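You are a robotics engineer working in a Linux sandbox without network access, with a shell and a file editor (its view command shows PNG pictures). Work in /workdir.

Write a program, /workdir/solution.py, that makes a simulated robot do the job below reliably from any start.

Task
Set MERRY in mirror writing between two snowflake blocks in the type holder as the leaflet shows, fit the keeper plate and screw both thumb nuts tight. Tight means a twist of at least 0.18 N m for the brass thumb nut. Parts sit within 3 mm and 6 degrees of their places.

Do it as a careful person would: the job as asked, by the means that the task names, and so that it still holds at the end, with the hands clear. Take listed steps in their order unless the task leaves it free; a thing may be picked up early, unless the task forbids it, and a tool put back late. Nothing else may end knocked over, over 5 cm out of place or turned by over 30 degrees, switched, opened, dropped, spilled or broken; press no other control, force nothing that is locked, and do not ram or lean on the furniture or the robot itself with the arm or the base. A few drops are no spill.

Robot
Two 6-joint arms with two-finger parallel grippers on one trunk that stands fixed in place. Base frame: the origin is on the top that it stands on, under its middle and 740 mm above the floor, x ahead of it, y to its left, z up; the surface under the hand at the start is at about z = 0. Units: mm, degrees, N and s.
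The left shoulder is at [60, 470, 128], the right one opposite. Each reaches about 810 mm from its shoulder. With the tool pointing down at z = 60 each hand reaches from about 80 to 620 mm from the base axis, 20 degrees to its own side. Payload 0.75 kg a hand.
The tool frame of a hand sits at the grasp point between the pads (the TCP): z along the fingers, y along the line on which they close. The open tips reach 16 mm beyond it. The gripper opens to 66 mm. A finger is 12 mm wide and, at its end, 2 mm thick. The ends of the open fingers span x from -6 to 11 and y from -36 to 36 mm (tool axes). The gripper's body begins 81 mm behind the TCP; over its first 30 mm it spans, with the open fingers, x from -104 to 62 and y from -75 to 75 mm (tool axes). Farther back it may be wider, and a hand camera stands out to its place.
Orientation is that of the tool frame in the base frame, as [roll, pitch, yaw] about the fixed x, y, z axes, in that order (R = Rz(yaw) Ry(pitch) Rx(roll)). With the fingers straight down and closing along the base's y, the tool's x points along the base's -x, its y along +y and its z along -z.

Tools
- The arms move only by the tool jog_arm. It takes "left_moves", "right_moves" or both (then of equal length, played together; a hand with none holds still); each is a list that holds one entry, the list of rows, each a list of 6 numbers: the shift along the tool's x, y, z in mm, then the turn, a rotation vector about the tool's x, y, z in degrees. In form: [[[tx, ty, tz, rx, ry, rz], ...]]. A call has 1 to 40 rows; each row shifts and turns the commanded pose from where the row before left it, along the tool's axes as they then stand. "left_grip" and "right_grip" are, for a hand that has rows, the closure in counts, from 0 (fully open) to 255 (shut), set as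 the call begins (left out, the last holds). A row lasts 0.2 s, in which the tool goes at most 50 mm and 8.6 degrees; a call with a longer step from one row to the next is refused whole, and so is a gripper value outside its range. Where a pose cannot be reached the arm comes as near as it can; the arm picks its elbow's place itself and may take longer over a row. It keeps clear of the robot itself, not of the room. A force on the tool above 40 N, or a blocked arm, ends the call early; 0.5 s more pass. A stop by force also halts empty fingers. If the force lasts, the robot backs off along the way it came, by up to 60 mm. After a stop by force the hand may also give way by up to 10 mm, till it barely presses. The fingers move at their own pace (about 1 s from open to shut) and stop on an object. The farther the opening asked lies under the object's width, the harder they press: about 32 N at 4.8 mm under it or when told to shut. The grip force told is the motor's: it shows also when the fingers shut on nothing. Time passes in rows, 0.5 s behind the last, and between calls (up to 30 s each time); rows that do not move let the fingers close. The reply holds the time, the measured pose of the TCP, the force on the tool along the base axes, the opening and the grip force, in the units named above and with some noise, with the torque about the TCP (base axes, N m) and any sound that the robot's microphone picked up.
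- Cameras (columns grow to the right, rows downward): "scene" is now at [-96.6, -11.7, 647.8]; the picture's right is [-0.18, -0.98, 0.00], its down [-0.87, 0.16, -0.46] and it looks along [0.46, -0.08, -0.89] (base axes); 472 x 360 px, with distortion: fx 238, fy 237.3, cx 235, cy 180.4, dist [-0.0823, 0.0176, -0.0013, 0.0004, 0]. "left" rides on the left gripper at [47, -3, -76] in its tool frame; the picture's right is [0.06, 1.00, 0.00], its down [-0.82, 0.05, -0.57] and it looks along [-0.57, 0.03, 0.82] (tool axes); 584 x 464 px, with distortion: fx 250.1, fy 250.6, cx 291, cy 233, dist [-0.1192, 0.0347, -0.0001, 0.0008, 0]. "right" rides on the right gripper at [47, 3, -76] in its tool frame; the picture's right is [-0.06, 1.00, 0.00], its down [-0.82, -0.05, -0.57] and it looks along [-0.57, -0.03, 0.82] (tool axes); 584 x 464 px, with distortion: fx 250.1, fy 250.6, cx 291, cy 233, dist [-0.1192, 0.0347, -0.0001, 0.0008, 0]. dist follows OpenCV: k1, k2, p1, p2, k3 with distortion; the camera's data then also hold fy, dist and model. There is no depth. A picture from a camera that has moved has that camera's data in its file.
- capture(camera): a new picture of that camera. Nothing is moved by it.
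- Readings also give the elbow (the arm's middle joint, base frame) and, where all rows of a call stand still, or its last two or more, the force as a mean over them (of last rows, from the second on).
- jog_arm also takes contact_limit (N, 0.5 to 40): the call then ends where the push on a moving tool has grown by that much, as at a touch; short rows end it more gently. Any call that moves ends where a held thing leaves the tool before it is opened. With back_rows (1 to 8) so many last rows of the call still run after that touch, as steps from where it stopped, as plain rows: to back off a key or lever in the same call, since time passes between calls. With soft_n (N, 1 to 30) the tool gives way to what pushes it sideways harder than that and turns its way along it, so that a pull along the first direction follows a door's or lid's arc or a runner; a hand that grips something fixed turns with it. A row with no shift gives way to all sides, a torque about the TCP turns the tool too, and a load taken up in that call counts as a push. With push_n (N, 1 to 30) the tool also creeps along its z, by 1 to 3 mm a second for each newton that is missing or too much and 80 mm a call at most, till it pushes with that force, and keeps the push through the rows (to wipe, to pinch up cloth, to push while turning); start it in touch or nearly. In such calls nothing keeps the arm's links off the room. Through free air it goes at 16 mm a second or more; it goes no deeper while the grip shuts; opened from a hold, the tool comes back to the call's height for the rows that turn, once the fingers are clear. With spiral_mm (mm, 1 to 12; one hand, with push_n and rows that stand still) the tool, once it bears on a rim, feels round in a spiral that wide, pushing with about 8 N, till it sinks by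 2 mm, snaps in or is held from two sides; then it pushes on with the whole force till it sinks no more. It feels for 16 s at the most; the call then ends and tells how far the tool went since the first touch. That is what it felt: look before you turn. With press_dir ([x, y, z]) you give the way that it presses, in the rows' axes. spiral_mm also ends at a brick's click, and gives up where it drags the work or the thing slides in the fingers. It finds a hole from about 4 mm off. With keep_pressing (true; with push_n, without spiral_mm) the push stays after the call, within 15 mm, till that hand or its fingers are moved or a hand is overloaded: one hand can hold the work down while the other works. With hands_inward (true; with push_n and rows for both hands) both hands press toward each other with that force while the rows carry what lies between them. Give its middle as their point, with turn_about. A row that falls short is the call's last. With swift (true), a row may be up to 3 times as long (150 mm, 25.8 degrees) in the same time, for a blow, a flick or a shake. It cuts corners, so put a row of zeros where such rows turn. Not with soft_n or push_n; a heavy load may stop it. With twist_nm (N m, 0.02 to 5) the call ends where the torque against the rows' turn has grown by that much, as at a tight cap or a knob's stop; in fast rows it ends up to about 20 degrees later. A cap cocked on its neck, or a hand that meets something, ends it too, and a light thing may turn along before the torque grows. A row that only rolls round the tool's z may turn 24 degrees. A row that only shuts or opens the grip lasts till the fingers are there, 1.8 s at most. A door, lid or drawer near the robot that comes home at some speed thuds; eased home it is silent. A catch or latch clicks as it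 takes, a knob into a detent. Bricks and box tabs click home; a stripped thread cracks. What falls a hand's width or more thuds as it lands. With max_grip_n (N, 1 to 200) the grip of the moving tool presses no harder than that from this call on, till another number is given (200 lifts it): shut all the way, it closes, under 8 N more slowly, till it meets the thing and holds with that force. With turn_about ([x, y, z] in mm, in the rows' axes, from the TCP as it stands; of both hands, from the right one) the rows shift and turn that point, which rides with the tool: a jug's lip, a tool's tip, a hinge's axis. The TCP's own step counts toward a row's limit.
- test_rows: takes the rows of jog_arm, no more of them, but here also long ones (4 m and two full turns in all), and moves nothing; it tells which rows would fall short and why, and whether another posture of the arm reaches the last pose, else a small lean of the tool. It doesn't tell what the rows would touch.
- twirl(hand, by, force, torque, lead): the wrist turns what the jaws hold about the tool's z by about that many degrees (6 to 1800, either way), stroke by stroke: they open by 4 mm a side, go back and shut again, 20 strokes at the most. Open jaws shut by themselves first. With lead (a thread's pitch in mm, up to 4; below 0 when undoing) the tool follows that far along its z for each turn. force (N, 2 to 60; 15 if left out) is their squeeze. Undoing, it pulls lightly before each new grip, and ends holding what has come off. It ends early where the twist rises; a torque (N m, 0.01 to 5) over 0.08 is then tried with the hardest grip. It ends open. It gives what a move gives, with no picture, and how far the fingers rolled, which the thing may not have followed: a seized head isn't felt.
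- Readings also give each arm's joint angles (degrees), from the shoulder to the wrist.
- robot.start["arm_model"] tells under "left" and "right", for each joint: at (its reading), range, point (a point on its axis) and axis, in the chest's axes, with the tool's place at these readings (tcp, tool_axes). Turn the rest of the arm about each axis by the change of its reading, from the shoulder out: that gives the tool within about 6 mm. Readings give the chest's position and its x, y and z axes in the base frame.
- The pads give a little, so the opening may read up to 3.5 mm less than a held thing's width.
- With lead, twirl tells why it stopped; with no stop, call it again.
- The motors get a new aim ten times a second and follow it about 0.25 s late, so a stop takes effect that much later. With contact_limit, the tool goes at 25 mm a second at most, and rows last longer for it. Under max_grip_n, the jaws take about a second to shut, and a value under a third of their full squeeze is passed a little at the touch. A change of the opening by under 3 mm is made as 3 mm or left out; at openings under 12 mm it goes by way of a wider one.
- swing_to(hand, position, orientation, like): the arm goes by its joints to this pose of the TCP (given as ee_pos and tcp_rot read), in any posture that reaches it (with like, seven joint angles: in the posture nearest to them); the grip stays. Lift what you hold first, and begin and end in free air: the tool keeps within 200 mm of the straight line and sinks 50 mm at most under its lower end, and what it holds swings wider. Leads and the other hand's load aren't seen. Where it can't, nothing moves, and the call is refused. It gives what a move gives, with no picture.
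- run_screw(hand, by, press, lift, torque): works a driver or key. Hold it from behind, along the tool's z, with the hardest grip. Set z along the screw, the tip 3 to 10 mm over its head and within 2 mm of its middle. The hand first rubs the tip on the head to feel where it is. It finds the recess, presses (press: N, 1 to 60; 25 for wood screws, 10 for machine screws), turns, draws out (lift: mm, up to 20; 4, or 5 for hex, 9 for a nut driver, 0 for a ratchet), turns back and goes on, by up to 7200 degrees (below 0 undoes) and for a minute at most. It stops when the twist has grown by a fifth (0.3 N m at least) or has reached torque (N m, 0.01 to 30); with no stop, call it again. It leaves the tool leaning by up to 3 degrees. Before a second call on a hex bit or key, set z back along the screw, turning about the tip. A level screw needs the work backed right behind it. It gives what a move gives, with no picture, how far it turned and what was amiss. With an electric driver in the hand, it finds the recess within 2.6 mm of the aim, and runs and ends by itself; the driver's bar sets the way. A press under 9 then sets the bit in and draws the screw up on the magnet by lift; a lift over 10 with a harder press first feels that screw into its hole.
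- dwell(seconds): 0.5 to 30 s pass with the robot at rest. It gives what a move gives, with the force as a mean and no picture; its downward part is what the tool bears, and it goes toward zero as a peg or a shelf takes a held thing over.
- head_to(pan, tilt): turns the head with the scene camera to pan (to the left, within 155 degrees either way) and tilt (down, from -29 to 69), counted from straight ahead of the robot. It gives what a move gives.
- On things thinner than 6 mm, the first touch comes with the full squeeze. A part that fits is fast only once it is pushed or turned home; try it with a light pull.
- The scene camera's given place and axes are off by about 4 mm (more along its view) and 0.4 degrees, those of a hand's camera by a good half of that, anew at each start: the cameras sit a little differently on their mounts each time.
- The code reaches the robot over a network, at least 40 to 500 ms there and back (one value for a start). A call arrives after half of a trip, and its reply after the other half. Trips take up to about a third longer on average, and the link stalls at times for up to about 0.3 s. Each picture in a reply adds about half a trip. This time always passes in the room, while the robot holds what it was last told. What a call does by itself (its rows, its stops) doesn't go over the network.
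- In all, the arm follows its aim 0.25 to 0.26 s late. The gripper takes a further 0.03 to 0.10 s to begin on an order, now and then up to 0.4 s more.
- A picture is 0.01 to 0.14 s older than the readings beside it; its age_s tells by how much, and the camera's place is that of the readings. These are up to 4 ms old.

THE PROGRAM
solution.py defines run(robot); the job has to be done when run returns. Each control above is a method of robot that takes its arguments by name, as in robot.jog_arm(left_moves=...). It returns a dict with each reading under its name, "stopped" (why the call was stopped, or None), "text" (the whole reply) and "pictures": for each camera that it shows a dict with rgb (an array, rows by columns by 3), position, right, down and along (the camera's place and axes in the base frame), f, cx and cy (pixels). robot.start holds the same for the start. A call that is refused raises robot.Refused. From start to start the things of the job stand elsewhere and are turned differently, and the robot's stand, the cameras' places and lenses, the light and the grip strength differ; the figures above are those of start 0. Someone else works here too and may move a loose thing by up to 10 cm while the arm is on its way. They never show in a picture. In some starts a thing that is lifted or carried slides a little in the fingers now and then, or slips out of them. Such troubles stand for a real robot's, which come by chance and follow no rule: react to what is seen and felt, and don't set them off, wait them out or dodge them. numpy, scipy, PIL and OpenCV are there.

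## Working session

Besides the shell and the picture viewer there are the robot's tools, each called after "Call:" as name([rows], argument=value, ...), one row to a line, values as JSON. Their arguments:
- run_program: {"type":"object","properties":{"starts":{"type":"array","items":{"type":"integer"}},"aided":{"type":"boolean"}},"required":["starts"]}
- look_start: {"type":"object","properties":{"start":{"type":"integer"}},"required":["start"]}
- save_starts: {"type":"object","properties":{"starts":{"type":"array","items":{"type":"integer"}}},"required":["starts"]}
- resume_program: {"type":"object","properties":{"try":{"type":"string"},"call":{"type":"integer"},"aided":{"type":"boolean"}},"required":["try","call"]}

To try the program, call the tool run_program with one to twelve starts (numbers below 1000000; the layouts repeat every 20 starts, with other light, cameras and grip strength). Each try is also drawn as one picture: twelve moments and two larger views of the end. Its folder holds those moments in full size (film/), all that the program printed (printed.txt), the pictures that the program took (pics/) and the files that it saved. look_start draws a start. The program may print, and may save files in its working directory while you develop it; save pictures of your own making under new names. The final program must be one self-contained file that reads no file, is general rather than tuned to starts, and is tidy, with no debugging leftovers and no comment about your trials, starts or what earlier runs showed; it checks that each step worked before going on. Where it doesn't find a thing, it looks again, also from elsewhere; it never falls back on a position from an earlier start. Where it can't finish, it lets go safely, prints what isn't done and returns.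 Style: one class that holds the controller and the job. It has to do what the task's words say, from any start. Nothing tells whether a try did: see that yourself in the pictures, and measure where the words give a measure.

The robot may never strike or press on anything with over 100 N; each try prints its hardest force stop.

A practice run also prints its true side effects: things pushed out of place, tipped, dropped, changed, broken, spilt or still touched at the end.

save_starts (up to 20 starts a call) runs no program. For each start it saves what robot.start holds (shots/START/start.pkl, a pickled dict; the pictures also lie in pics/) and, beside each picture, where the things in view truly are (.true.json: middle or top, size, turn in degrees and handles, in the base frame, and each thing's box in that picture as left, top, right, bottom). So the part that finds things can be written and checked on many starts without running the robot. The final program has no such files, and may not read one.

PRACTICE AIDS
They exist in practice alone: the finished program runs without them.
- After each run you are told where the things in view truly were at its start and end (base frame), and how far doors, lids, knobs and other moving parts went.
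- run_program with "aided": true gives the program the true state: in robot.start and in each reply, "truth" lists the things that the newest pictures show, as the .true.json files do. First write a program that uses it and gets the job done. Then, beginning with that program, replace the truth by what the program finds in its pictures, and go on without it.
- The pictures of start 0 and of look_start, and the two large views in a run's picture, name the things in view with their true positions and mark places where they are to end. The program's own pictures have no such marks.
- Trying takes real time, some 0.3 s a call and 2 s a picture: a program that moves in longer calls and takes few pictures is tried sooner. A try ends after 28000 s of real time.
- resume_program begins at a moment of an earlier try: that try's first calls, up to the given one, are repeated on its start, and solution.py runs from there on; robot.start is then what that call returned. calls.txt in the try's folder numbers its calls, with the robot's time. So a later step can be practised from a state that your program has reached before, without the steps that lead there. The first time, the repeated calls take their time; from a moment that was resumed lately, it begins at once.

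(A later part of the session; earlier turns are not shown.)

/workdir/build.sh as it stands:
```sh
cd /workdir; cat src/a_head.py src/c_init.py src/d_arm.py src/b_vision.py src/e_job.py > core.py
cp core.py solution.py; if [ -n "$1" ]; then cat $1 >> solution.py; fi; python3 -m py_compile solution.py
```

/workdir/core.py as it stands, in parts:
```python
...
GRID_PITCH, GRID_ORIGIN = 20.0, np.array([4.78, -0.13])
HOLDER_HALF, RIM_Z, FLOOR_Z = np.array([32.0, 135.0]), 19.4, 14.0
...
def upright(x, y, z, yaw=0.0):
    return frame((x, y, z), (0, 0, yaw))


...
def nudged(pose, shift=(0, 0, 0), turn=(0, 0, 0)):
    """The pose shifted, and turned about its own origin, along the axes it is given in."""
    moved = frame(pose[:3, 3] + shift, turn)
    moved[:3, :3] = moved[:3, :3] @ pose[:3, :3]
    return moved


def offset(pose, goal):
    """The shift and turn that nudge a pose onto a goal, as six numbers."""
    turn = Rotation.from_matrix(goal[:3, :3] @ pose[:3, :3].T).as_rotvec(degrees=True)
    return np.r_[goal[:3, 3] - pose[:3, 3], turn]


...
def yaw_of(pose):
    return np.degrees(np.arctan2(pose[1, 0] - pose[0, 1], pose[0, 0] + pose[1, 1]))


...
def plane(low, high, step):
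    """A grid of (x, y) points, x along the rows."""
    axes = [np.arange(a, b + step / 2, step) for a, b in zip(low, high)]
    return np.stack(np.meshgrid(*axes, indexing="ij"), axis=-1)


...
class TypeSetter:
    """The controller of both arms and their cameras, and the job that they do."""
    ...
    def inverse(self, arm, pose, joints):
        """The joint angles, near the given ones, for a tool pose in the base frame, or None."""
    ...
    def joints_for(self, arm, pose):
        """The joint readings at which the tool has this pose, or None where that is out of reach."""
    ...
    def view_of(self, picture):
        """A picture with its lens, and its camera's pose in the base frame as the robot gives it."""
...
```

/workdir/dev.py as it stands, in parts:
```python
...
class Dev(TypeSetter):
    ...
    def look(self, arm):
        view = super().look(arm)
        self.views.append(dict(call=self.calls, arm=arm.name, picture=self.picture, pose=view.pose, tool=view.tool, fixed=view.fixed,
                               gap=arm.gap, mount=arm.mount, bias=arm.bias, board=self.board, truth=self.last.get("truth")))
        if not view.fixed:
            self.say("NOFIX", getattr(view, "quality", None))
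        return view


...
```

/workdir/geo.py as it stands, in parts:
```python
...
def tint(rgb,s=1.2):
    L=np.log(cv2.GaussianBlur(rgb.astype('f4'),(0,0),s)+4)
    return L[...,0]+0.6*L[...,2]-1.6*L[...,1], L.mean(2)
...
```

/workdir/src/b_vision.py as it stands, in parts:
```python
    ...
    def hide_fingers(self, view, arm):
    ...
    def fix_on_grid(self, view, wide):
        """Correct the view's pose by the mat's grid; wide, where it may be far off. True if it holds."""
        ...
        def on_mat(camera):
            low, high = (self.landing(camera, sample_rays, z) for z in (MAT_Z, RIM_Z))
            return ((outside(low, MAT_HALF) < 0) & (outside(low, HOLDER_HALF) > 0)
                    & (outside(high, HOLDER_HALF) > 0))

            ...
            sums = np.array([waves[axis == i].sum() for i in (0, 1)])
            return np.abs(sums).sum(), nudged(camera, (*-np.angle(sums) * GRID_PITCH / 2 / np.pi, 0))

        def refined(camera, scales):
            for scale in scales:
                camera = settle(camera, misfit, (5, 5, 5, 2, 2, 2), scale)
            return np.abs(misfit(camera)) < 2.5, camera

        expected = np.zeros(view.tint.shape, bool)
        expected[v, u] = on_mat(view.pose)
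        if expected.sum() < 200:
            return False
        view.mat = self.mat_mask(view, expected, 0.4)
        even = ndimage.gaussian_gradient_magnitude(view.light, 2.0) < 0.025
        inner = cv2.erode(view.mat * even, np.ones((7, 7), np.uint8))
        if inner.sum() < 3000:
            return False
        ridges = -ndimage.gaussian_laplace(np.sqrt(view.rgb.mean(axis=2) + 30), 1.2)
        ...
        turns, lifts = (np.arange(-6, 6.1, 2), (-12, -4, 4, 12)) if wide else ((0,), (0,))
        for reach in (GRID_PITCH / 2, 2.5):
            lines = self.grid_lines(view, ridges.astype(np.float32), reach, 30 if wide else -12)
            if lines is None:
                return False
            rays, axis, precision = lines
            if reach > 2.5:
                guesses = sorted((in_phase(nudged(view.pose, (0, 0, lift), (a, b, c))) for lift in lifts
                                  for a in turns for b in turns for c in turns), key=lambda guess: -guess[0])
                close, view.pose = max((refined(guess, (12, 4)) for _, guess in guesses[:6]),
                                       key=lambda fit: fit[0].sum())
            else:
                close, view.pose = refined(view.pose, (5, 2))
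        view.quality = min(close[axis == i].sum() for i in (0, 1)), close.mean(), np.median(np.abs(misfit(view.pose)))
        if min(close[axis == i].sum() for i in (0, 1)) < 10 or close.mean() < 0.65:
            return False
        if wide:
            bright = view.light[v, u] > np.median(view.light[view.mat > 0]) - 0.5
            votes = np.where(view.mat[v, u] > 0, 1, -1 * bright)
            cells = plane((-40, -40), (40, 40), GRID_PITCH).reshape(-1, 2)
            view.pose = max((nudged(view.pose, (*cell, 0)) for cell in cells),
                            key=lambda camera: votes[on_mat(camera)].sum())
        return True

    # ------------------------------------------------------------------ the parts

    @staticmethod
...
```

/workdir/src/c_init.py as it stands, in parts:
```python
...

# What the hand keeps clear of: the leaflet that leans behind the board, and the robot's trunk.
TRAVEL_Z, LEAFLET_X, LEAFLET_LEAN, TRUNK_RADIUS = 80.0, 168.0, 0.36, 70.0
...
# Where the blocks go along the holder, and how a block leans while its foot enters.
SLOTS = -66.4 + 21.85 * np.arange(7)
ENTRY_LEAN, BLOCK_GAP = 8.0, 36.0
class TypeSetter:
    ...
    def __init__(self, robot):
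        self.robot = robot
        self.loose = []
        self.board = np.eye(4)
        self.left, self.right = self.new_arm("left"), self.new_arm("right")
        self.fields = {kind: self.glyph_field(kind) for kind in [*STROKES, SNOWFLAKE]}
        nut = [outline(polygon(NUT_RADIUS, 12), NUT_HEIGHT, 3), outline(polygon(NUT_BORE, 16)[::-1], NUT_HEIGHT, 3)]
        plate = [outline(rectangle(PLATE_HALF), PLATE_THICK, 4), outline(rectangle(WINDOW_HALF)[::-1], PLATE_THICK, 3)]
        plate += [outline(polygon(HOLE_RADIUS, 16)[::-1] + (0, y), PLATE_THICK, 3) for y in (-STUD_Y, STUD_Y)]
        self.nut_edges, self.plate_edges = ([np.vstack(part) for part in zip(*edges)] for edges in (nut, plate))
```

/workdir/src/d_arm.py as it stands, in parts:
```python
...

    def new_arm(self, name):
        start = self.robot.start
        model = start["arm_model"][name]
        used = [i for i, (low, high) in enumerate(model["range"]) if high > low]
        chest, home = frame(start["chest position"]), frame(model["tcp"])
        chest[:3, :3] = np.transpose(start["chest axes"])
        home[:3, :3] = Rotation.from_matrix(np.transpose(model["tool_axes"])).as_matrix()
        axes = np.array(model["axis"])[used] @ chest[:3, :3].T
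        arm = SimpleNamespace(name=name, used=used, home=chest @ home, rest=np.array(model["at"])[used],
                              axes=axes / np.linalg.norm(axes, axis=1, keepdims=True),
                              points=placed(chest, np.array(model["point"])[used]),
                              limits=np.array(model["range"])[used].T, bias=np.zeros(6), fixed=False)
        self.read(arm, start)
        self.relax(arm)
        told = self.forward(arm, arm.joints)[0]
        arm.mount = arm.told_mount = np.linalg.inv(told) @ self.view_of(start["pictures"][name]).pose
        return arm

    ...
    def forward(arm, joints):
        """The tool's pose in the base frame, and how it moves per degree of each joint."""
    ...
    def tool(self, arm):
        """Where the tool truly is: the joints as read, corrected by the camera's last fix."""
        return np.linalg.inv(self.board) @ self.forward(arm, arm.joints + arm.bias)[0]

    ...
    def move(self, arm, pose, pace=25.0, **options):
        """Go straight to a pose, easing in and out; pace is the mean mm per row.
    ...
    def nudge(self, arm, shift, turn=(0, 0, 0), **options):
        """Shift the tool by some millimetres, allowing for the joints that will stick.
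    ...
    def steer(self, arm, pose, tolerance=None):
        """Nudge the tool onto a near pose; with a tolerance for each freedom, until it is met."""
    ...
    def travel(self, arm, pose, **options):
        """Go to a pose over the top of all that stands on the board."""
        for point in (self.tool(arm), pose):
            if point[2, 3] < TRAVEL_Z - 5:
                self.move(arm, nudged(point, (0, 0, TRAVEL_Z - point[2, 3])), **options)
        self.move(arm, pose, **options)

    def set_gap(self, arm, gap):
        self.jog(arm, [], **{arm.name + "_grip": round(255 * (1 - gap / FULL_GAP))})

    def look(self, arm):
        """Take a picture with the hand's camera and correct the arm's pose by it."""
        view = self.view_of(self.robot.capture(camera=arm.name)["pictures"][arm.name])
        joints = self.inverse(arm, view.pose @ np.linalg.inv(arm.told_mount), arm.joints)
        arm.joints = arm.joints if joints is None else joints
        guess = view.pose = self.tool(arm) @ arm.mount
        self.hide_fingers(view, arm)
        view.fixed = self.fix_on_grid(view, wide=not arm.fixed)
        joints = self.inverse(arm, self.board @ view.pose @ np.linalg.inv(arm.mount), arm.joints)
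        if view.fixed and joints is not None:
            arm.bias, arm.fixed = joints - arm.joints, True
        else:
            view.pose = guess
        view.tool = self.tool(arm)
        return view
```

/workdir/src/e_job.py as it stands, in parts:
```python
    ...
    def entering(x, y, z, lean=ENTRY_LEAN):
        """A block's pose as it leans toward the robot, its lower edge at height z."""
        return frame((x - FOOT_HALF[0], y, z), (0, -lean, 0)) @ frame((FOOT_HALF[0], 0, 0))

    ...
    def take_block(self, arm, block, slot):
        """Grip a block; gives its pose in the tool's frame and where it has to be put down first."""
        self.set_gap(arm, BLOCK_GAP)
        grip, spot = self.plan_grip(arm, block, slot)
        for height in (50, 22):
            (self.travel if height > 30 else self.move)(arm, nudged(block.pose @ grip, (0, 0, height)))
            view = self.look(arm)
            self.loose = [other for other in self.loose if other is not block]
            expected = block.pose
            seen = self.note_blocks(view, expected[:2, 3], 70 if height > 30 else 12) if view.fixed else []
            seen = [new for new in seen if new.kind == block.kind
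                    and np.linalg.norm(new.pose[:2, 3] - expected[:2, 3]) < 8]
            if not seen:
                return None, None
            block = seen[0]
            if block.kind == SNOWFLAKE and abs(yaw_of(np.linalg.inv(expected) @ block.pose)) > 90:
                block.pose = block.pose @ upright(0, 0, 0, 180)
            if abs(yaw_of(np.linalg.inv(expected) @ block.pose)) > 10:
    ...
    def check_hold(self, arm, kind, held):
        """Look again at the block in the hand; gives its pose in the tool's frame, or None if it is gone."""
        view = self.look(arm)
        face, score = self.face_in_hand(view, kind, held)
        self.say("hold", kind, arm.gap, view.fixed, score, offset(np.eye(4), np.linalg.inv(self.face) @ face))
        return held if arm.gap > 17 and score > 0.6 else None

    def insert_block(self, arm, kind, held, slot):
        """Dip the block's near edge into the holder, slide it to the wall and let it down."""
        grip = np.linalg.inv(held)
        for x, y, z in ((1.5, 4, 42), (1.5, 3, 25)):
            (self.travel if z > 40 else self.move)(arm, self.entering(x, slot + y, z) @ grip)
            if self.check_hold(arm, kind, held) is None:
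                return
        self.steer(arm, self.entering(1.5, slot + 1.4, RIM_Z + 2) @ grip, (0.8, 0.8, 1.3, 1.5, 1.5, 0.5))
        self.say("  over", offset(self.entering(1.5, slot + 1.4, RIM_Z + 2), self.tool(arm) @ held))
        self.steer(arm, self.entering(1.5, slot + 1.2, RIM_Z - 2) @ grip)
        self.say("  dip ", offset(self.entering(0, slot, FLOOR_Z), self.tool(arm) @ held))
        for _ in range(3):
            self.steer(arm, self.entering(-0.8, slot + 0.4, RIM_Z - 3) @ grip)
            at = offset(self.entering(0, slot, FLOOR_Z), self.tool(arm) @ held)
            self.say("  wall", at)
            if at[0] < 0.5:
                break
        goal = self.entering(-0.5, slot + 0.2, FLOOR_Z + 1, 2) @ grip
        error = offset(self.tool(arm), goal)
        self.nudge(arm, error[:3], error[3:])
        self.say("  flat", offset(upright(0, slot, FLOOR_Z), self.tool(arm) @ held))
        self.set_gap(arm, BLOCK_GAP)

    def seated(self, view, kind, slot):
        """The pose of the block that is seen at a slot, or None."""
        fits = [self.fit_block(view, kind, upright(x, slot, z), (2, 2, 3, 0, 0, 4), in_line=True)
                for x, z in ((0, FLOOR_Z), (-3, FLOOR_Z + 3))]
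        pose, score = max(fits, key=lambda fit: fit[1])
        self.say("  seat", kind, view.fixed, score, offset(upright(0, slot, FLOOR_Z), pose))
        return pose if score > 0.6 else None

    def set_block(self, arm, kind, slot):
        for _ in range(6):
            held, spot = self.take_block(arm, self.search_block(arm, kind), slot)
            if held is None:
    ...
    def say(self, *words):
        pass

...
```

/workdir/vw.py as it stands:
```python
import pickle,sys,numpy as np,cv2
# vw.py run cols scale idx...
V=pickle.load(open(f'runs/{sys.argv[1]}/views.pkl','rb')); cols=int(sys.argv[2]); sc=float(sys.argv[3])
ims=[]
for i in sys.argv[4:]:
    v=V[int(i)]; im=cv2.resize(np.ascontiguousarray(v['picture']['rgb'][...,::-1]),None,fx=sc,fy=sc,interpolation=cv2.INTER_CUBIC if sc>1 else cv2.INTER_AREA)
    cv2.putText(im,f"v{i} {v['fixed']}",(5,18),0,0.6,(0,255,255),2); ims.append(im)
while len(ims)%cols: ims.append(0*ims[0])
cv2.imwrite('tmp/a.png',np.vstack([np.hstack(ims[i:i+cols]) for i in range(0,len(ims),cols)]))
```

```bash
cd /workdir && cat runs/011_start*/out.txt
```

```text
[17 v3] grip snowflake 20.90 True 0.91 [-0.1  0.2 -0.9  0.4 -0.2 -0.5]
[17 v3] face 0.96 [ 0.1 -0.1  1.6 -0.   0.   0.1]
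[21 v4] hold snowflake 20.90 True 0.95 [-0.1 -0.2 -2.3 -0.   0.   0.7]
[23 v5] hold snowflake 20.90 True 0.96 [-0.1 -0.2 -2.5  0.  -0.   0.7]
[26 v5]   over [ 0.2 -0.2 -0.6  0.2  0.5 -0.2]
[27 v5]   dip  [ 1.5  1.4  4.3  0.4  0.5 -0.2]
[28 v5]   wall [ 1.5  0.9  4.3  0.3  0.3 -0.1]
[29 v5]   wall [ 0.3 -0.2  2.5  0.4  0.3 -0.1]
[30 v5]   flat [ 0.2  0.2  3.1 -0.4 -2.4  0.1]
[33 v6]   seat snowflake True 0.96 [-0.2  0.3 -1.   0.   0.   0.6]
[43 v9] grip M 20.90 True 0.92 [-0.3 -0.2 -0.6  0.1 -0.1  0.4]
[43 v9] face 0.97 [ 0.1 -0.1  1.3  0.   0.  -0.1]
[47 v10] hold M 20.90 True 0.97 [-0.   0.1 -0.3 -0.  -0.  -0.3]
[49 v11] hold M 20.90 True 0.98 [-0.   0.1 -0.3  0.   0.  -0.4]
[52 v11]   over [ 0.8  0.4 -0.5  0.7  0.1  0.5]
[53 v11]   dip  [1.  0.8 5.2 0.5 0.1 0.5]
[54 v11]   wall [ 0.1  1.   2.2  0.4 -0.   0.4]
[55 v11]   flat [-0.3  1.1  0.4  0.2 -2.   0.2]
[58 v12]   seat M True 0.97 [-0.4  1.2  1.3  0.   0.   0.1]
[68 v15] grip E 20.90 True 0.94 [-0.1 -0.1 -0.4  0.1  0.1  0.2]
[68 v15] face 0.98 [-0.  -0.2  3.7 -0.   0.  -0.2]
[72 v16] hold E 20.90 True 0.98 [-0.   0.1 -0.3  0.  -0.  -0.1]
[74 v17] hold E 20.90 True 0.98 [-0.   0.1 -0.5  0.  -0.  -0.1]
[80 v17]   over [-0.4  0.7 -1.4  0.7  0.1  0.3]
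[81 v17]   dip  [1.4 0.3 4.4 0.5 0.  0.3]
[82 v17]   wall [ 1.2 -0.7  4.   0.3 -0.1  0.3]
[83 v17]   wall [ 1.2 -0.9  4.   0.3 -0.2  0.3]
[84 v17]   wall [ 0.7  1.4  0.5  0.7 -0.2  0.2]
[85 v17]   flat [-0.2  1.5  1.  -0.2 -2.2  0.3]
[88 v18]   seat E True 0.97 [-0.5  1.5  1.9  0.   0.   0.3]
[98 v21] grip R 20.90 True 0.94 [-0.4 -0.7  0.5 -0.2 -0.   0.1]
[98 v21] face 0.98 [-0.  -0.2  2.3  0.  -0.  -0.1]
[102 v22] hold R 20.90 True 0.98 [-0.1  0.1  0.2 -0.   0.  -0.3]
[104 v23] hold R 20.90 True 0.98 [-0.1  0.1  0.1 -0.   0.  -0.4]
[105 v23]   over [ 0.   0.5 -0.6  0.2 -0.2  0.2]
[106 v23]   dip  [ 1.7  1.8  3.4  0.2 -0.2  0.3]
[107 v23]   wall [ 0.2  1.1  2.   0.2 -0.3  0.3]
[108 v23]   flat [-0.1  1.1  0.7  0.1 -1.8  0.2]
[111 v24]   seat R True 0.97 [-0.3  1.6  0.7  0.   0.   0.3]
[121 v27] grip R 20.90 True 0.94 [-0.  -1.4  1.8 -0.1 -0.1 -0.1]
[121 v27] face 0.98 [-0.  -0.2  2.5 -0.   0.  -0. ]
[125 v28] hold R 20.90 True 0.98 [-0.   0.   0.2 -0.   0.  -0.2]
[127 v29] hold R 20.90 True 0.98 [-0.   0.   0.2 -0.  -0.  -0.2]
[132 v29]   over [-0.2  0.   0.6  0.7  0.2  0.1]
[133 v29]   dip  [1.6 0.4 4.2 0.7 0.2 0.1]
[134 v29]   wall [ 0.2 -0.3  2.7  0.8  0.2  0.2]
[135 v29]   flat [ 0.2 -0.1  1.2 -0.3 -2.4 -0. ]
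[138 v30]   seat R True 0.97 [-0.3 -0.1  1.1  0.   0.   0.3]
[148 v33] grip Y 20.90 True 0.94 [-0.1 -0.7  1.3 -0.1 -0.3 -0.4]
[148 v33] face 0.99 [ 0.1 -0.3  3.   0.   0.  -0.1]
[152 v34] hold Y 20.90 True 0.98 [-0.   0.   0.3 -0.   0.   0. ]
[154 v35] hold Y 20.90 True 0.98 [-0.  -0.   0.7 -0.   0.   0. ]
[155 v35]   over [ 0.5  0.6 -1.1  0.  -0.2 -0.3]
[156 v35]   dip  [ 2.   1.8  3.3  0.1 -0.1 -0.3]
[157 v35]   wall [ 0.6  1.4  1.1  0.3 -0.1 -0.2]
[158 v35]   wall [ 0.6  1.3  1.2  0.3 -0.1 -0.1]
[159 v35]   wall [ 0.6  1.   1.2  0.3 -0.2 -0.1]
[160 v35]   flat [-0.1  0.3  1.7  0.2 -2.4 -0.1]
[163 v36]   seat Y True 0.98 [-0.5  0.3  0.7  0.   0.  -0.1]
[173 v39] grip snowflake 20.90 True 0.93 [-0.5 -0.8  0.3 -0.2 -0.4  0. ]
[173 v39] face 0.95 [ 0.1 -0.2  2.1 -0.  -0.  -0.1]
[177 v40] hold snowflake 20.90 True 0.96 [-0.   0.  -2.1 -0.  -0.   0.3]
[179 v41] hold snowflake 20.90 True 0.95 [-0.   0.  -2.   0.  -0.   0.4]
[180 v41]   over [-0.6  0.8 -1.  -0.  -0.1 -0.1]
[181 v41]   dip  [ 1.1  1.6  3.2 -0.  -0.  -0.1]
[182 v41]   wall [ 0.4  1.2  1.7  0.1  0.1 -0.1]
[183 v41]   flat [-0.2  0.5  2.   0.1 -1.9  0. ]
[186 v42]   seat snowflake True 0.96 [-0.5  0.6 -0.2  0.   0.  -0.2]
[17 v3] grip snowflake 20.80 True 0.93 [ 0.   0.2  1.7  0.3 -0.3  0.2]
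[17 v3] face 0.96 [ 0.  -0.1  0.7  0.   0.  -0.1]
[21 v4] hold snowflake 20.80 True 0.95 [-0.   0.2 -2.2 -0.  -0.   0.1]
[23 v5] hold snowflake 20.80 True 0.94 [-0.   0.2 -2.   0.   0.   0. ]
[28 v5]   over [-0.  -0.4  0.4  0.3 -0.1  0.1]
[29 v5]   dip  [ 1.4  0.6  7.7  0.3 -0.1  0.1]
[30 v5]   wall [ 1.8 -2.   7.1 -0.6 -0.4  0.2]
[31 v5]   wall [ 1.3 -2.8  6.9 -1.1 -0.7  0.4]
[32 v5]   wall [ 0.3 -2.   6.9 -1.1 -0.7  0.4]
[33 v5]   flat [-2.4 -0.9  7.9 -1.2 -2.2 -0.2]
[36 v6]   seat snowflake True 0.92 [-3.8 -2.5  1.   0.   0.  -6.5]
[40 v7] NOFIX None
[45 v9] NOFIX None
[56 v13] grip M 20.80 True 0.95 [-0.1  0.4  0.2  0.3  0.   0.1]
[56 v13] face 0.97 [ 0.  -0.   0.6 -0.   0.  -0.1]
[60 v14] hold M 20.80 True 0.96 [-0.   0.1 -0.4  0.  -0.   0.1]
[62 v15] hold M 20.80 True 0.96 [ 0.   0.1 -0.1  0.   0.   0. ]
[67 v15]   over [-0.1  1.  -0.9  0.8 -0.   0.1]
[68 v15]   dip  [ 2.6 -0.1  7.   0.5 -0.1  0.1]
[69 v15]   wall [ 0.6  1.5  0.8  0.7 -0.1  0.2]
[70 v15]   wall [ 0.7  2.   0.6  0.8 -0.1  0.3]
[71 v15]   wall [ 0.4  1.5  2.3  0.9 -0.1  0.3]
[72 v15]   flat [-2.9 -3.4  6.4 -1.1 -2.3  0. ]
[75 v16]   seat M True 0.00 [0. 0. 0. 0. 0. 0.]
[78 v17] NOFIX (np.int64(7), np.float64(1.0), np.float64(0.4625678076080557))
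[82 v19] NOFIX (np.int64(8), np.float64(1.0), np.float64(0.4376255527569154))
[90 v23] Traceback (most recent call last):
  File "solution.py", line 1015, in run
    dev.run()
    ~~~~~~~^^
  File "solution.py", line 961, in run
    self.set_block(self.left, kind, slot)
    ~~~~~~~~~~~~~~^^^^^^^^^^^^^^^^^^^^^^^
  File "solution.py", line 937, in set_block
    held, spot = self.take_block(arm, self.search_block(arm, kind), slot)
                                      ~~~~~~~~~~~~~~~~~^^^^^^^^^^^
  File "solution.py", line 813, in search_block
    raise RuntimeError(f"the {kind} block is not in sight")
RuntimeError: the M block is not in sight
```

```bash
cd /workdir && python3 vw.py 011_start2 3 1 3 5 6 7 15 16; cat > tr.py <<'EOF'
import pickle,sys,numpy as np
np.set_printoptions(suppress=True,precision=1,linewidth=200)
V=pickle.load(open(f'/workdir/runs/{sys.argv[1]}/views.pkl','rb'))
H=None
for i in range(int(sys.argv[2]),min(len(V),int(sys.argv[3])+1)):
    v=V[i];T=v['truth'] or []
    for t in T:
        if 'holder' in t['name']: H=np.array(t['centre'])*(1,1,0)
    print(i,v['call'],v['fixed'],v['tool'][:3,3],v['bias'],[(t['name'].replace('letter ','')[:6],*(np.array(t['centre'])-H).astype(int).tolist(),int(t['yaw']+90),t['tilt']) for t in T if H is not None and any(k in t['name'] for k in sys.argv[4:])])
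EOF
python3 tr.py 011_start2 0 16 snow "letter m"
```

```text
0 8 True [  5.9 321.6 142. ] [-4.   1.  -0.9  3.   2.8 -1.7] [('snowfl', 41, 218, 20, -41, 0), ('m type', -74, 274, 20, 213, 0), ('snowfl', -72, 202, 20, 107, 0)]
1 11 True [-70.8 209.9  82.7] [-3.1 -0.5  0.8  2.3  1.9 -0.7] [('snowfl', 41, 218, 20, -41, 0), ('m type', -74, 274, 20, 213, 0), ('snowfl', -72, 202, 20, 107, 0)]
2 13 True [-66.3 204.4  53.7] [-3.1 -0.5  0.8  2.3  1.9 -0.6] [('snowfl', 41, 218, 20, -41, 0), ('m type', -74, 274, 20, 213, 0), ('snowfl', -72, 202, 20, 107, 0)]
3 17 True [-65.4 203.9  30.5] [-3.1 -0.5  0.8  2.3  2.  -0.5] [('snowfl', 41, 218, 20, -41, 0), ('m type', -74, 274, 20, 213, 0), ('snowfl', -72, 202, 20, 107, 0)]
4 21 True [  4.3 -55.9  63.6] [-4.1 -0.1  0.2  4.   1.5 -2.5] [('snowfl', 41, 218, 20, -41, 0), ('m type', -74, 274, 20, 213, 0), ('snowfl', -14, -63, 51, 180, 7)]
5 23 True [ -1.7 -57.1  51.1] [-4.1 -0.2  0.4  4.   1.4 -2.5] [('snowfl', 41, 218, 20, -41, 0), ('m type', -74, 274, 20, 213, 0), ('snowfl', -20, -64, 38, 180, 8)]
6 36 True [ -5.1 -55.3  51.3] [-4.   0.1 -0.1  3.6  2.1 -2.2] [('snowfl', 41, 218, 20, -41, 0), ('m type', -74, 274, 20, 213, 0), ('snowfl', -24, -69, 31, 173, 0)]
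7 40 False [-72.4 268.5  80.1] [-4.   0.1 -0.1  3.6  2.1 -2.2] [('snowfl', 41, 218, 20, -41, 0), ('m type', -74, 274, 20, 213, 0), ('snowfl', -24, -69, 31, 173, 0), ('snowma', -220, -590, 31, 0, 0)]
8 42 True [  2.1 314.3 140.4] [-4.2  0.7 -0.6  3.3  2.6 -2.1] [('snowfl', 41, 218, 20, -41, 0), ('m type', -74, 274, 20, 213, 0), ('snowfl', -24, -69, 31, 173, 0)]
9 45 False [-69.3 268.2  83.1] [-4.2  0.7 -0.6  3.3  2.6 -2.1] [('snowfl', 41, 218, 20, -41, 0), ('m type', -99, 192, 20, 219, 0), ('snowfl', -24, -69, 31, 173, 0), ('snowma', -220, -590, 31, 0, 0)]
10 47 True [ -2.1 315.3 137.3] [-4.3  0.4 -0.2  3.5  2.3 -2.3] [('snowfl', 41, 218, 20, -41, 0), ('m type', -99, 192, 20, 219, 0), ('snowfl', -24, -69, 31, 173, 0)]
11 50 True [-101.   190.7   82.2] [-2.5 -0.9  1.7  1.9  1.2  0. ] [('snowfl', 41, 218, 20, -41, 0), ('m type', -99, 192, 20, 219, 0), ('snowfl', -24, -69, 31, 173, 0), ('snowma', -220, -590, 31, 0, 0)]
12 52 True [-95.1 187.7  53.5] [-2.6 -0.9  1.6  2.   1.2 -0.1] [('snowfl', 41, 218, 20, -41, 0), ('m type', -99, 192, 20, 219, 0), ('snowfl', -24, -69, 31, 173, 0)]
13 56 True [-95.8 186.1  32. ] [-2.5 -0.9  1.7  1.9  1.   0. ] [('snowfl', 41, 218, 20, -41, 0), ('m type', -100, 192, 20, 219, 0), ('snowfl', -24, -69, 31, 173, 0)]
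14 60 True [ -9.7 -34.2  67.5] [-2.2 -1.3  2.4  3.1  0.6 -0.2] [('snowfl', 41, 218, 20, -41, 0), ('m type', -8, -41, 55, 0, 7), ('snowfl', -24, -69, 31, 173, 0)]
15 62 True [ -2.  -34.7  49.2] [-2.1 -1.2  2.4  3.   0.5 -0.1] [('snowfl', 41, 218, 20, -41, 0), ('m type', 0, -42, 37, 0, 8), ('snowfl', -24, -69, 31, 173, 0)]
16 75 True [ -4.1 -39.5  63.7] [-2.1 -1.2  2.3  3.1  0.8 -0.2] [('snowfl', 41, 218, 20, -41, 0), ('m type', -4, -47, 29, 0, 14), ('snowfl', -24, -69, 31, 173, 0)]
```

View /workdir/tmp/a.png

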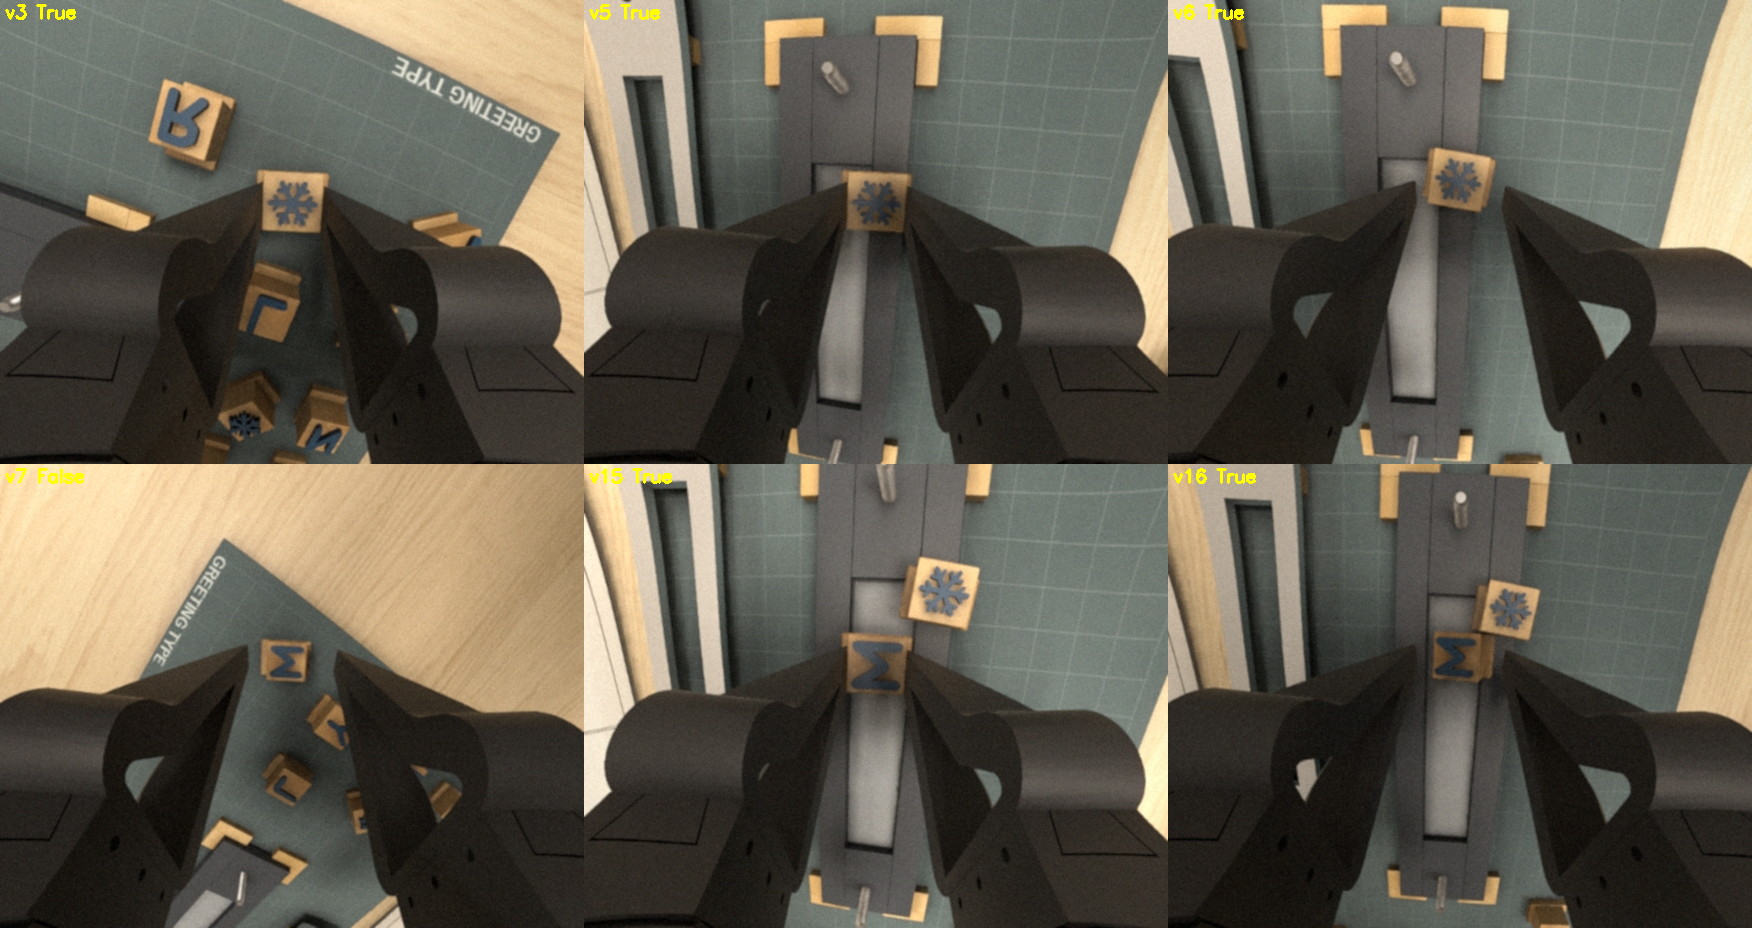

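```bash
cd /workdir && cat > s5.py <<'EOF'
import pickle,sys,numpy as np,core
from core import *
np.set_printoptions(suppress=True,precision=1,linewidth=200)
class R: pass
for run,st,B in (('011_start0',0,(250,-60)),('011_start2',2,(250,-60))):
    V=pickle.load(open(f'runs/{run}/views.pkl','rb'))
    r=R(); r.start=pickle.load(open(f'shots/{st}/start.pkl','rb')); S=TypeSetter(r); arm=S.left
    print(run,V[0]['board'][:3,3],yaw_of(V[0]['board']))
    for i,v in enumerate(V[:17]):
        if not v['fixed']: continue
        view=S.view_of(v['picture'])
        told=view.pose@np.linalg.inv(arm.told_mount)
        S.board=np.eye(4); arm.bias=np.zeros(6)
        q=S.joints_for(arm,told); 
        if q is None: continue
        qt=S.inverse(arm,upright(*B,0)@v['tool'],q)
        print(i,q,qt-q,offset(told,upright(*B,0)@v['tool']))
EOF
python3 s5.py; ls runs/011_start2/pics | head
```

```text
011_start0 [246.9 -58.5   0. ] -0.5
0 [ 37.1 -19.2 129.5  18.1  58.9 118.6] [ 0.9  0.7 -0.3 -2.4  0.2  2.1] [ 1.1  2.2 -3.9  2.1 -0.2  0.2]
1 [ 66.6  -9.3 131.8  13.9  38.6 147.2] [ 0.4  0.8 -0.3 -2.6  0.4  1.8] [ 2.4  2.3 -4.4  1.7 -1.  -0.1]
2 [ 66.9  -5.1 133.9  16.5  32.8 144.6] [ 0.3  0.7 -0.3 -2.7  0.4  1.9] [ 2.2  2.5 -4.1  1.6 -0.9 -0.3]
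3 [ 66.8  -2.2 136.   19.8  27.5 141.6] [ 0.3  0.7 -0.3 -2.9  0.5  2.1] [ 1.3  2.4 -3.9  1.6 -0.7 -0.5]
4 [ 72.8  41.5  59.2   0.4  56.5 161.3] [ 0.4  1.  -1.2 -2.3  1.2  1.5] [ 2.7  0.6 -4.8  1.5 -1.4  0.6]
5 [ 72.3  42.5  60.7   1.5  54.1 160.5] [ 0.3  1.  -1.2 -2.4  1.3  1.5] [ 3.   1.  -4.6  1.5 -1.4  0.5]
6 [ 70.5  43.9  56.4   7.6  59.1 157.9] [ 0.4  1.1 -1.4 -2.4  1.3  1.6] [ 2.6  1.  -5.5  1.7 -1.3  0.5]
7 [ 60.5 -18.3 140.6  18.1  39.9 138.6] [ 0.5  0.9 -0.3 -2.5  0.2  1.8] [ 2.2  2.2 -4.5  1.8 -0.8 -0.2]
8 [ 61.2 -14.1 143.3  19.6  33.1 137.2] [ 0.5  0.9 -0.5 -3.   0.5  2.3] [ 1.7  2.1 -3.9  1.9 -0.7 -0.4]
9 [ 61.8 -10.3 145.3  23.1  27.6 133.4] [ 0.3  0.8 -0.5 -3.   0.6  2.2] [ 1.4  2.4 -3.5  1.7 -0.5 -0.5]
10 [ 71.9  36.5  68.1   1.9  52.7 158.9] [ 0.3  0.9 -0.9 -2.3  1.   1.5] [ 2.8  1.  -4.8  1.5 -1.3  0.4]
11 [ 71.4  38.3  68.8   1.4  50.9 158.9] [ 0.3  0.9 -1.  -2.4  1.1  1.5] [ 2.8  1.  -4.6  1.5 -1.3  0.4]
12 [ 69.5  39.   65.1   8.4  55.6 155.4] [ 0.4  1.  -1.1 -2.5  1.1  1.7] [ 2.2  1.1 -5.5  1.7 -1.3  0.4]
13 [ 33.2   5.7 113.9  24.3  50.3 109.5] [ 0.7  0.7 -0.6 -2.4  0.6  2. ] [-0.2  1.1 -4.   2.   0.2 -0.2]
14 [ 33.2   7.7 117.4  26.1  45.1 106.5] [ 0.7  0.7 -0.7 -2.6  0.6  2.2] [-0.6  0.7 -3.5  1.9  0.2 -0.3]
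15 [ 33.3  10.7 118.7  27.8  41.3 104. ] [ 0.7  0.5 -0.6 -2.6  0.6  2.2] [-1.   0.9 -3.2  1.8  0.2 -0.4]
16 [ 70.9  32.3  75.9   1.5  49.7 158.2] [ 0.3  0.8 -0.8 -2.4  1.   1.5] [ 2.9  1.3 -4.3  1.5 -1.3  0.4]
011_start2 [253.9 -53.1   0. ] -0.25
0 [ 35.9 -18.9 129.1  18.6  59.  117.2] [-2.   0.8 -0.8  2.7  2.   0.6] [ 0.5  0.4  2.1 -1.2  3.4  2.8]
1 [ 60.9   6.3 113.2  17.4  65.1  66.6] [-1.8  0.   0.1  2.5  1.7  0.8] [0.5 3.9 2.5 0.4 3.  3.3]
2 [ 60.1  10.4 114.3  19.4  60.6  63. ] [-1.8 -0.   0.1  2.5  1.7  0.8] [1.  3.7 2.8 0.4 3.  3.5]
3 [ 59.8  13.2 115.7  20.9  56.8  60.6] [-1.8  0.   0.   2.5  1.7  0.8] [1.4 3.5 2.8 0.5 3.  3.7]
4 [ 75.   41.5  60.9  -3.1  53.6 161.1] [-3.5  1.2 -2.2  3.6  2.6 -1.5] [26.1  8.6 -3.1  0.8  3.3  3. ]
5 [ 76.1  42.4  61.6  -5.   52.4 163.1] [-3.5  1.2 -2.   3.6  2.5 -1.5] [26.5  8.9 -3.5  0.9  3.2  3.1]
6 [ 74.2  43.8  58.3   2.6  57.1 158.9] [-3.4  1.4 -2.6  3.2  3.1 -1.1] [25.1  8.1 -2.1  1.   3.3  2.8]
8 [ 39.1 -18.8 129.   16.4  57.6 118.6] [-2.1  0.6 -0.5  2.9  1.9  0.3] [ 0.2  1.3  1.3 -1.2  3.4  2.9]
10 [ 39.6 -19.4 130.1  16.3  56.6 118.7] [-2.2  0.3 -0.2  3.1  1.6  0.1] [-0.5  1.9  1.  -1.4  3.2  2.9]
11 [74.3 16.7 98.2  2.2 82.1 18.2] [-1.6 -0.   0.3  2.3  1.6  1.1] [-0.2  6.6  1.   1.3  2.3  3.5]
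12 [72.5 19.9 99.6  4.2 77.6 16.4] [-1.7 -0.   0.3  2.4  1.6  1. ] [0.2 6.4 1.7 1.2 2.4 3.7]
13 [ 72.5  22.2 100.6   4.6  74.2  15.8] [-1.6 -0.1  0.4  2.3  1.5  1.1] [0.3 6.4 1.5 1.2 2.2 3.7]
14 [ 73.8  37.6  67.   -2.6  52.4 159.8] [-1.5 -0.1  0.3  2.7  1.6  0.9] [ 5.9  8.4 -3.   0.8  3.3  3. ]
15 [ 73.5  39.2  67.7  -4.2  50.  160.2] [-1.5 -0.1  0.3  2.6  1.5  1. ] [ 6.2  8.8 -3.4  0.8  3.2  3.2]
16 [ 71.8  40.   63.3   3.2  54.8 156.6] [-1.5 -0.1  0.2  2.6  1.6  1. ] [ 5.2  7.9 -2.2  0.8  3.4  2.8]
000_left.json
000_left.png
000_right.json
000_right.png
000_scene.json
000_scene.png
002_right.json
002_right.png
005_left.json
005_left.png
```

```bash
cd /workdir && python3 - <<'EOF'
s=open('src/d_arm.py').read()
a=s.index('    def look(self')
s=s[:a]+'''    def learn(self, arm, tool):
        """Share out what a fix shows between the board's place and the offsets of the arm's joints."""
        read, slopes = self.forward(arm, arm.joints + self.errors[arm.share])
        seen = self.board @ tool
        effect = np.zeros((6, len(self.errors)))
        effect[:, arm.share], effect[:3, :3] = slopes, -np.eye(3)
        effect[:, 3] = -np.r_[np.radians(np.cross((0, 0, 1), seen[:3, 3] - self.board[:3, 3])), 0, 0, 1]
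        gain = self.doubt @ effect.T @ np.linalg.inv(effect @ self.doubt @ effect.T + np.diag(FLEX ** 2))
        step = gain @ offset(read, seen)
        self.errors += step
        self.doubt -= gain @ effect @ self.doubt
        self.board = nudged(self.board, step[:3], (0, 0, step[3]))
        joints = self.inverse(arm, self.board @ tool, arm.joints)
        arm.bias, arm.fixed = self.errors[arm.share].copy() if joints is None else joints - arm.joints, True

    def look(self, arm):
        """Take a picture with the hand's camera and correct the arm's pose by it.

        Where the mat's grid is too faint, more pictures are averaged.
        """
        shots = []
        for count in (1, 3):
            shots += [self.robot.capture(camera=arm.name)["pictures"][arm.name] for _ in range(count)]
            view = self.view_of({**shots[-1], "rgb": np.mean([shot["rgb"] for shot in shots], axis=0)})
            joints = self.inverse(arm, view.pose @ np.linalg.inv(arm.told_mount), arm.joints)
            arm.joints = arm.joints if joints is None else joints
            guess = view.pose = self.tool(arm) @ arm.mount
            self.hide_fingers(view, arm)
            view.fixed = self.fix_on_grid(view, wide=not arm.fixed)
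            if view.fixed:
                self.learn(arm, view.pose @ np.linalg.inv(arm.mount))
                break
            view.pose = guess
        view.tool = self.tool(arm)
        return view
'''
s=s.replace("def new_arm(self, name):","def new_arm(self, name, share):").replace("name=name, used=used,","name=name, share=share, used=used,")
open('src/d_arm.py','w').write(s)
s=open('src/c_init.py').read()
s=s.replace('''self.new_arm("left"), self.new_arm("right")''','''self.new_arm("left", slice(4, 10)), self.new_arm("right", slice(10, 16))
        self.errors, self.doubt = np.zeros(16), np.diag(np.r_[BOARD_DOUBT, np.full(12, JOINT_DOUBT)] ** 2)''')
s=s.replace("# What the hand keeps","""# How far the board's first place, the joints' readings and the arm's bending may be off.
BOARD_DOUBT, JOINT_DOUBT, FLEX = (6, 6, 2, 0.6), 2.0, np.array([1, 1, 1, 0.3, 0.3, 0.3])

# What the hand keeps""")
s=s.replace("SLOTS = -66.4 + 21.85 * np.arange(7)","SLOTS = (-66.3, -44.5, -22.8, -1.1, 20.6, 42.3, 65.2)")
open('src/c_init.py','w').write(s)
s=open('src/b_vision.py').read()
a=s.index("        if wide:\n            bright"); b=s.index("    # ------------------------------------------------------------------ the parts")
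s=s[:a]+'''        bright = view.light[v, u] > np.median(view.light[view.mat > 0]) - 0.5
        votes = np.where(view.mat[v, u] > 0, 1, -1 * bright)
        cells = [nudged(view.pose, (*cell, 0)) for cell in plane((-40, -40), (40, 40), GRID_PITCH).reshape(-1, 2)]
        scores = [votes[on_mat(camera)].sum() - np.linalg.norm(camera[:2, 3] - guess[:2, 3]) for camera in cells]
        view.votes = np.argsort(scores)[::-1][:2], np.sort(scores)[::-1][:2]
        view.pose = cells[np.argmax(scores)]
        return True

'''+s[b:]
s=s.replace("        expected = np.zeros(view.tint.shape, bool)\n","        guess, expected = view.pose, np.zeros(view.tint.shape, bool)\n")
s=s.replace("refined(guess, (12, 4)) for _, guess in guesses[:6]","refined(camera, (12, 4)) for _, camera in guesses[:6]").replace("key=lambda guess: -guess[0]","key=lambda fit: -fit[0]")
open('src/b_vision.py','w').write(s)

s=open('src/e_job.py').read()
a=s.index('    def insert_block('); b=s.index('    def seated(')
s=s[:a]+'''    def insert_block(self, arm, kind, held, slot):
        """Dip the block's near edge into the holder, slide it to the wall and let it down."""
        grip, entry = np.linalg.inv(held), min(slot + 2.5, SLOTS[-1])
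        self.travel(arm, self.entering(3, slot + 5, 42) @ grip)
        if self.check_hold(arm, kind, held) is None:
            return
        for _ in range(4):
            self.move(arm, self.entering(3.5, slot + 3.5, 26) @ grip, 10)
            if self.check_hold(arm, kind, held) is None:
                return
            self.steer(arm, self.entering(3, entry, RIM_Z + 2.5) @ grip, (1.2, 0.8, 1.5, 1.5, 1.5, 0.5))
            self.say("  over", offset(self.entering(3, entry, RIM_Z + 2.5), self.tool(arm) @ held))
            self.steer(arm, self.entering(2, entry, RIM_Z - 1.5) @ grip)
            self.say("  dip ", offset(self.entering(0, entry, FLOOR_Z), self.tool(arm) @ held))
            for _ in range(3):
                self.steer(arm, self.entering(-0.8, entry - 0.3, RIM_Z - 3) @ grip)
                at = offset(self.entering(0, entry, FLOOR_Z), self.tool(arm) @ held)
                self.say("  wall", at)
                if at[0] < 0.5:
                    break
            error = offset(self.tool(arm), self.entering(-0.3, entry - 0.6, FLOOR_Z + 1, 1.5) @ grip)
            self.nudge(arm, error[:3], error[3:])
            self.say("  flat", offset(upright(0, slot, FLOOR_Z), self.tool(arm) @ held))
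            if self.check_hold(arm, kind, held) is None:
                return
            at = offset(upright(0, slot, FLOOR_Z), self.tool(arm) @ held)
            self.say("  seen", at)
            if abs(at[0]) < 1.2 and at[2] < 3.8:
                self.steer(arm, self.entering(0, slot, FLOOR_Z + 1, 1.5) @ grip, (2, 0.6, 2.5, 9, 9, 9))
                self.say("  slid", offset(upright(0, slot, FLOOR_Z), self.tool(arm) @ held))
                break
        self.set_gap(arm, BLOCK_GAP)

'''+s[b:]
s=s.replace("70 if height > 30 else 12) if view.fixed else []","70 if height > 30 else 12)")
open('src/e_job.py','w').write(s)
s=open('dev.py').read()
s=s.replace('''        view = super().look(arm)
''','''        before, calls = self.tool(arm), self.calls
        view = super().look(arm)
        jump = offset(before, view.tool)
        votes = getattr(view, "votes", None)
        if np.abs(jump).max() > 2 or self.calls > calls + 1 or votes is not None and (votes[0][0] != 12 or votes[1][0] - votes[1][1] < 30):
            self.say("LOOK", len(self.views), jump, votes, self.calls - calls, self.board[:3, 3], getattr(view, "quality", None))
''')
open('dev.py','w').write(s)
EOF
sh build.sh dev.py
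```

```text
(no output)
```

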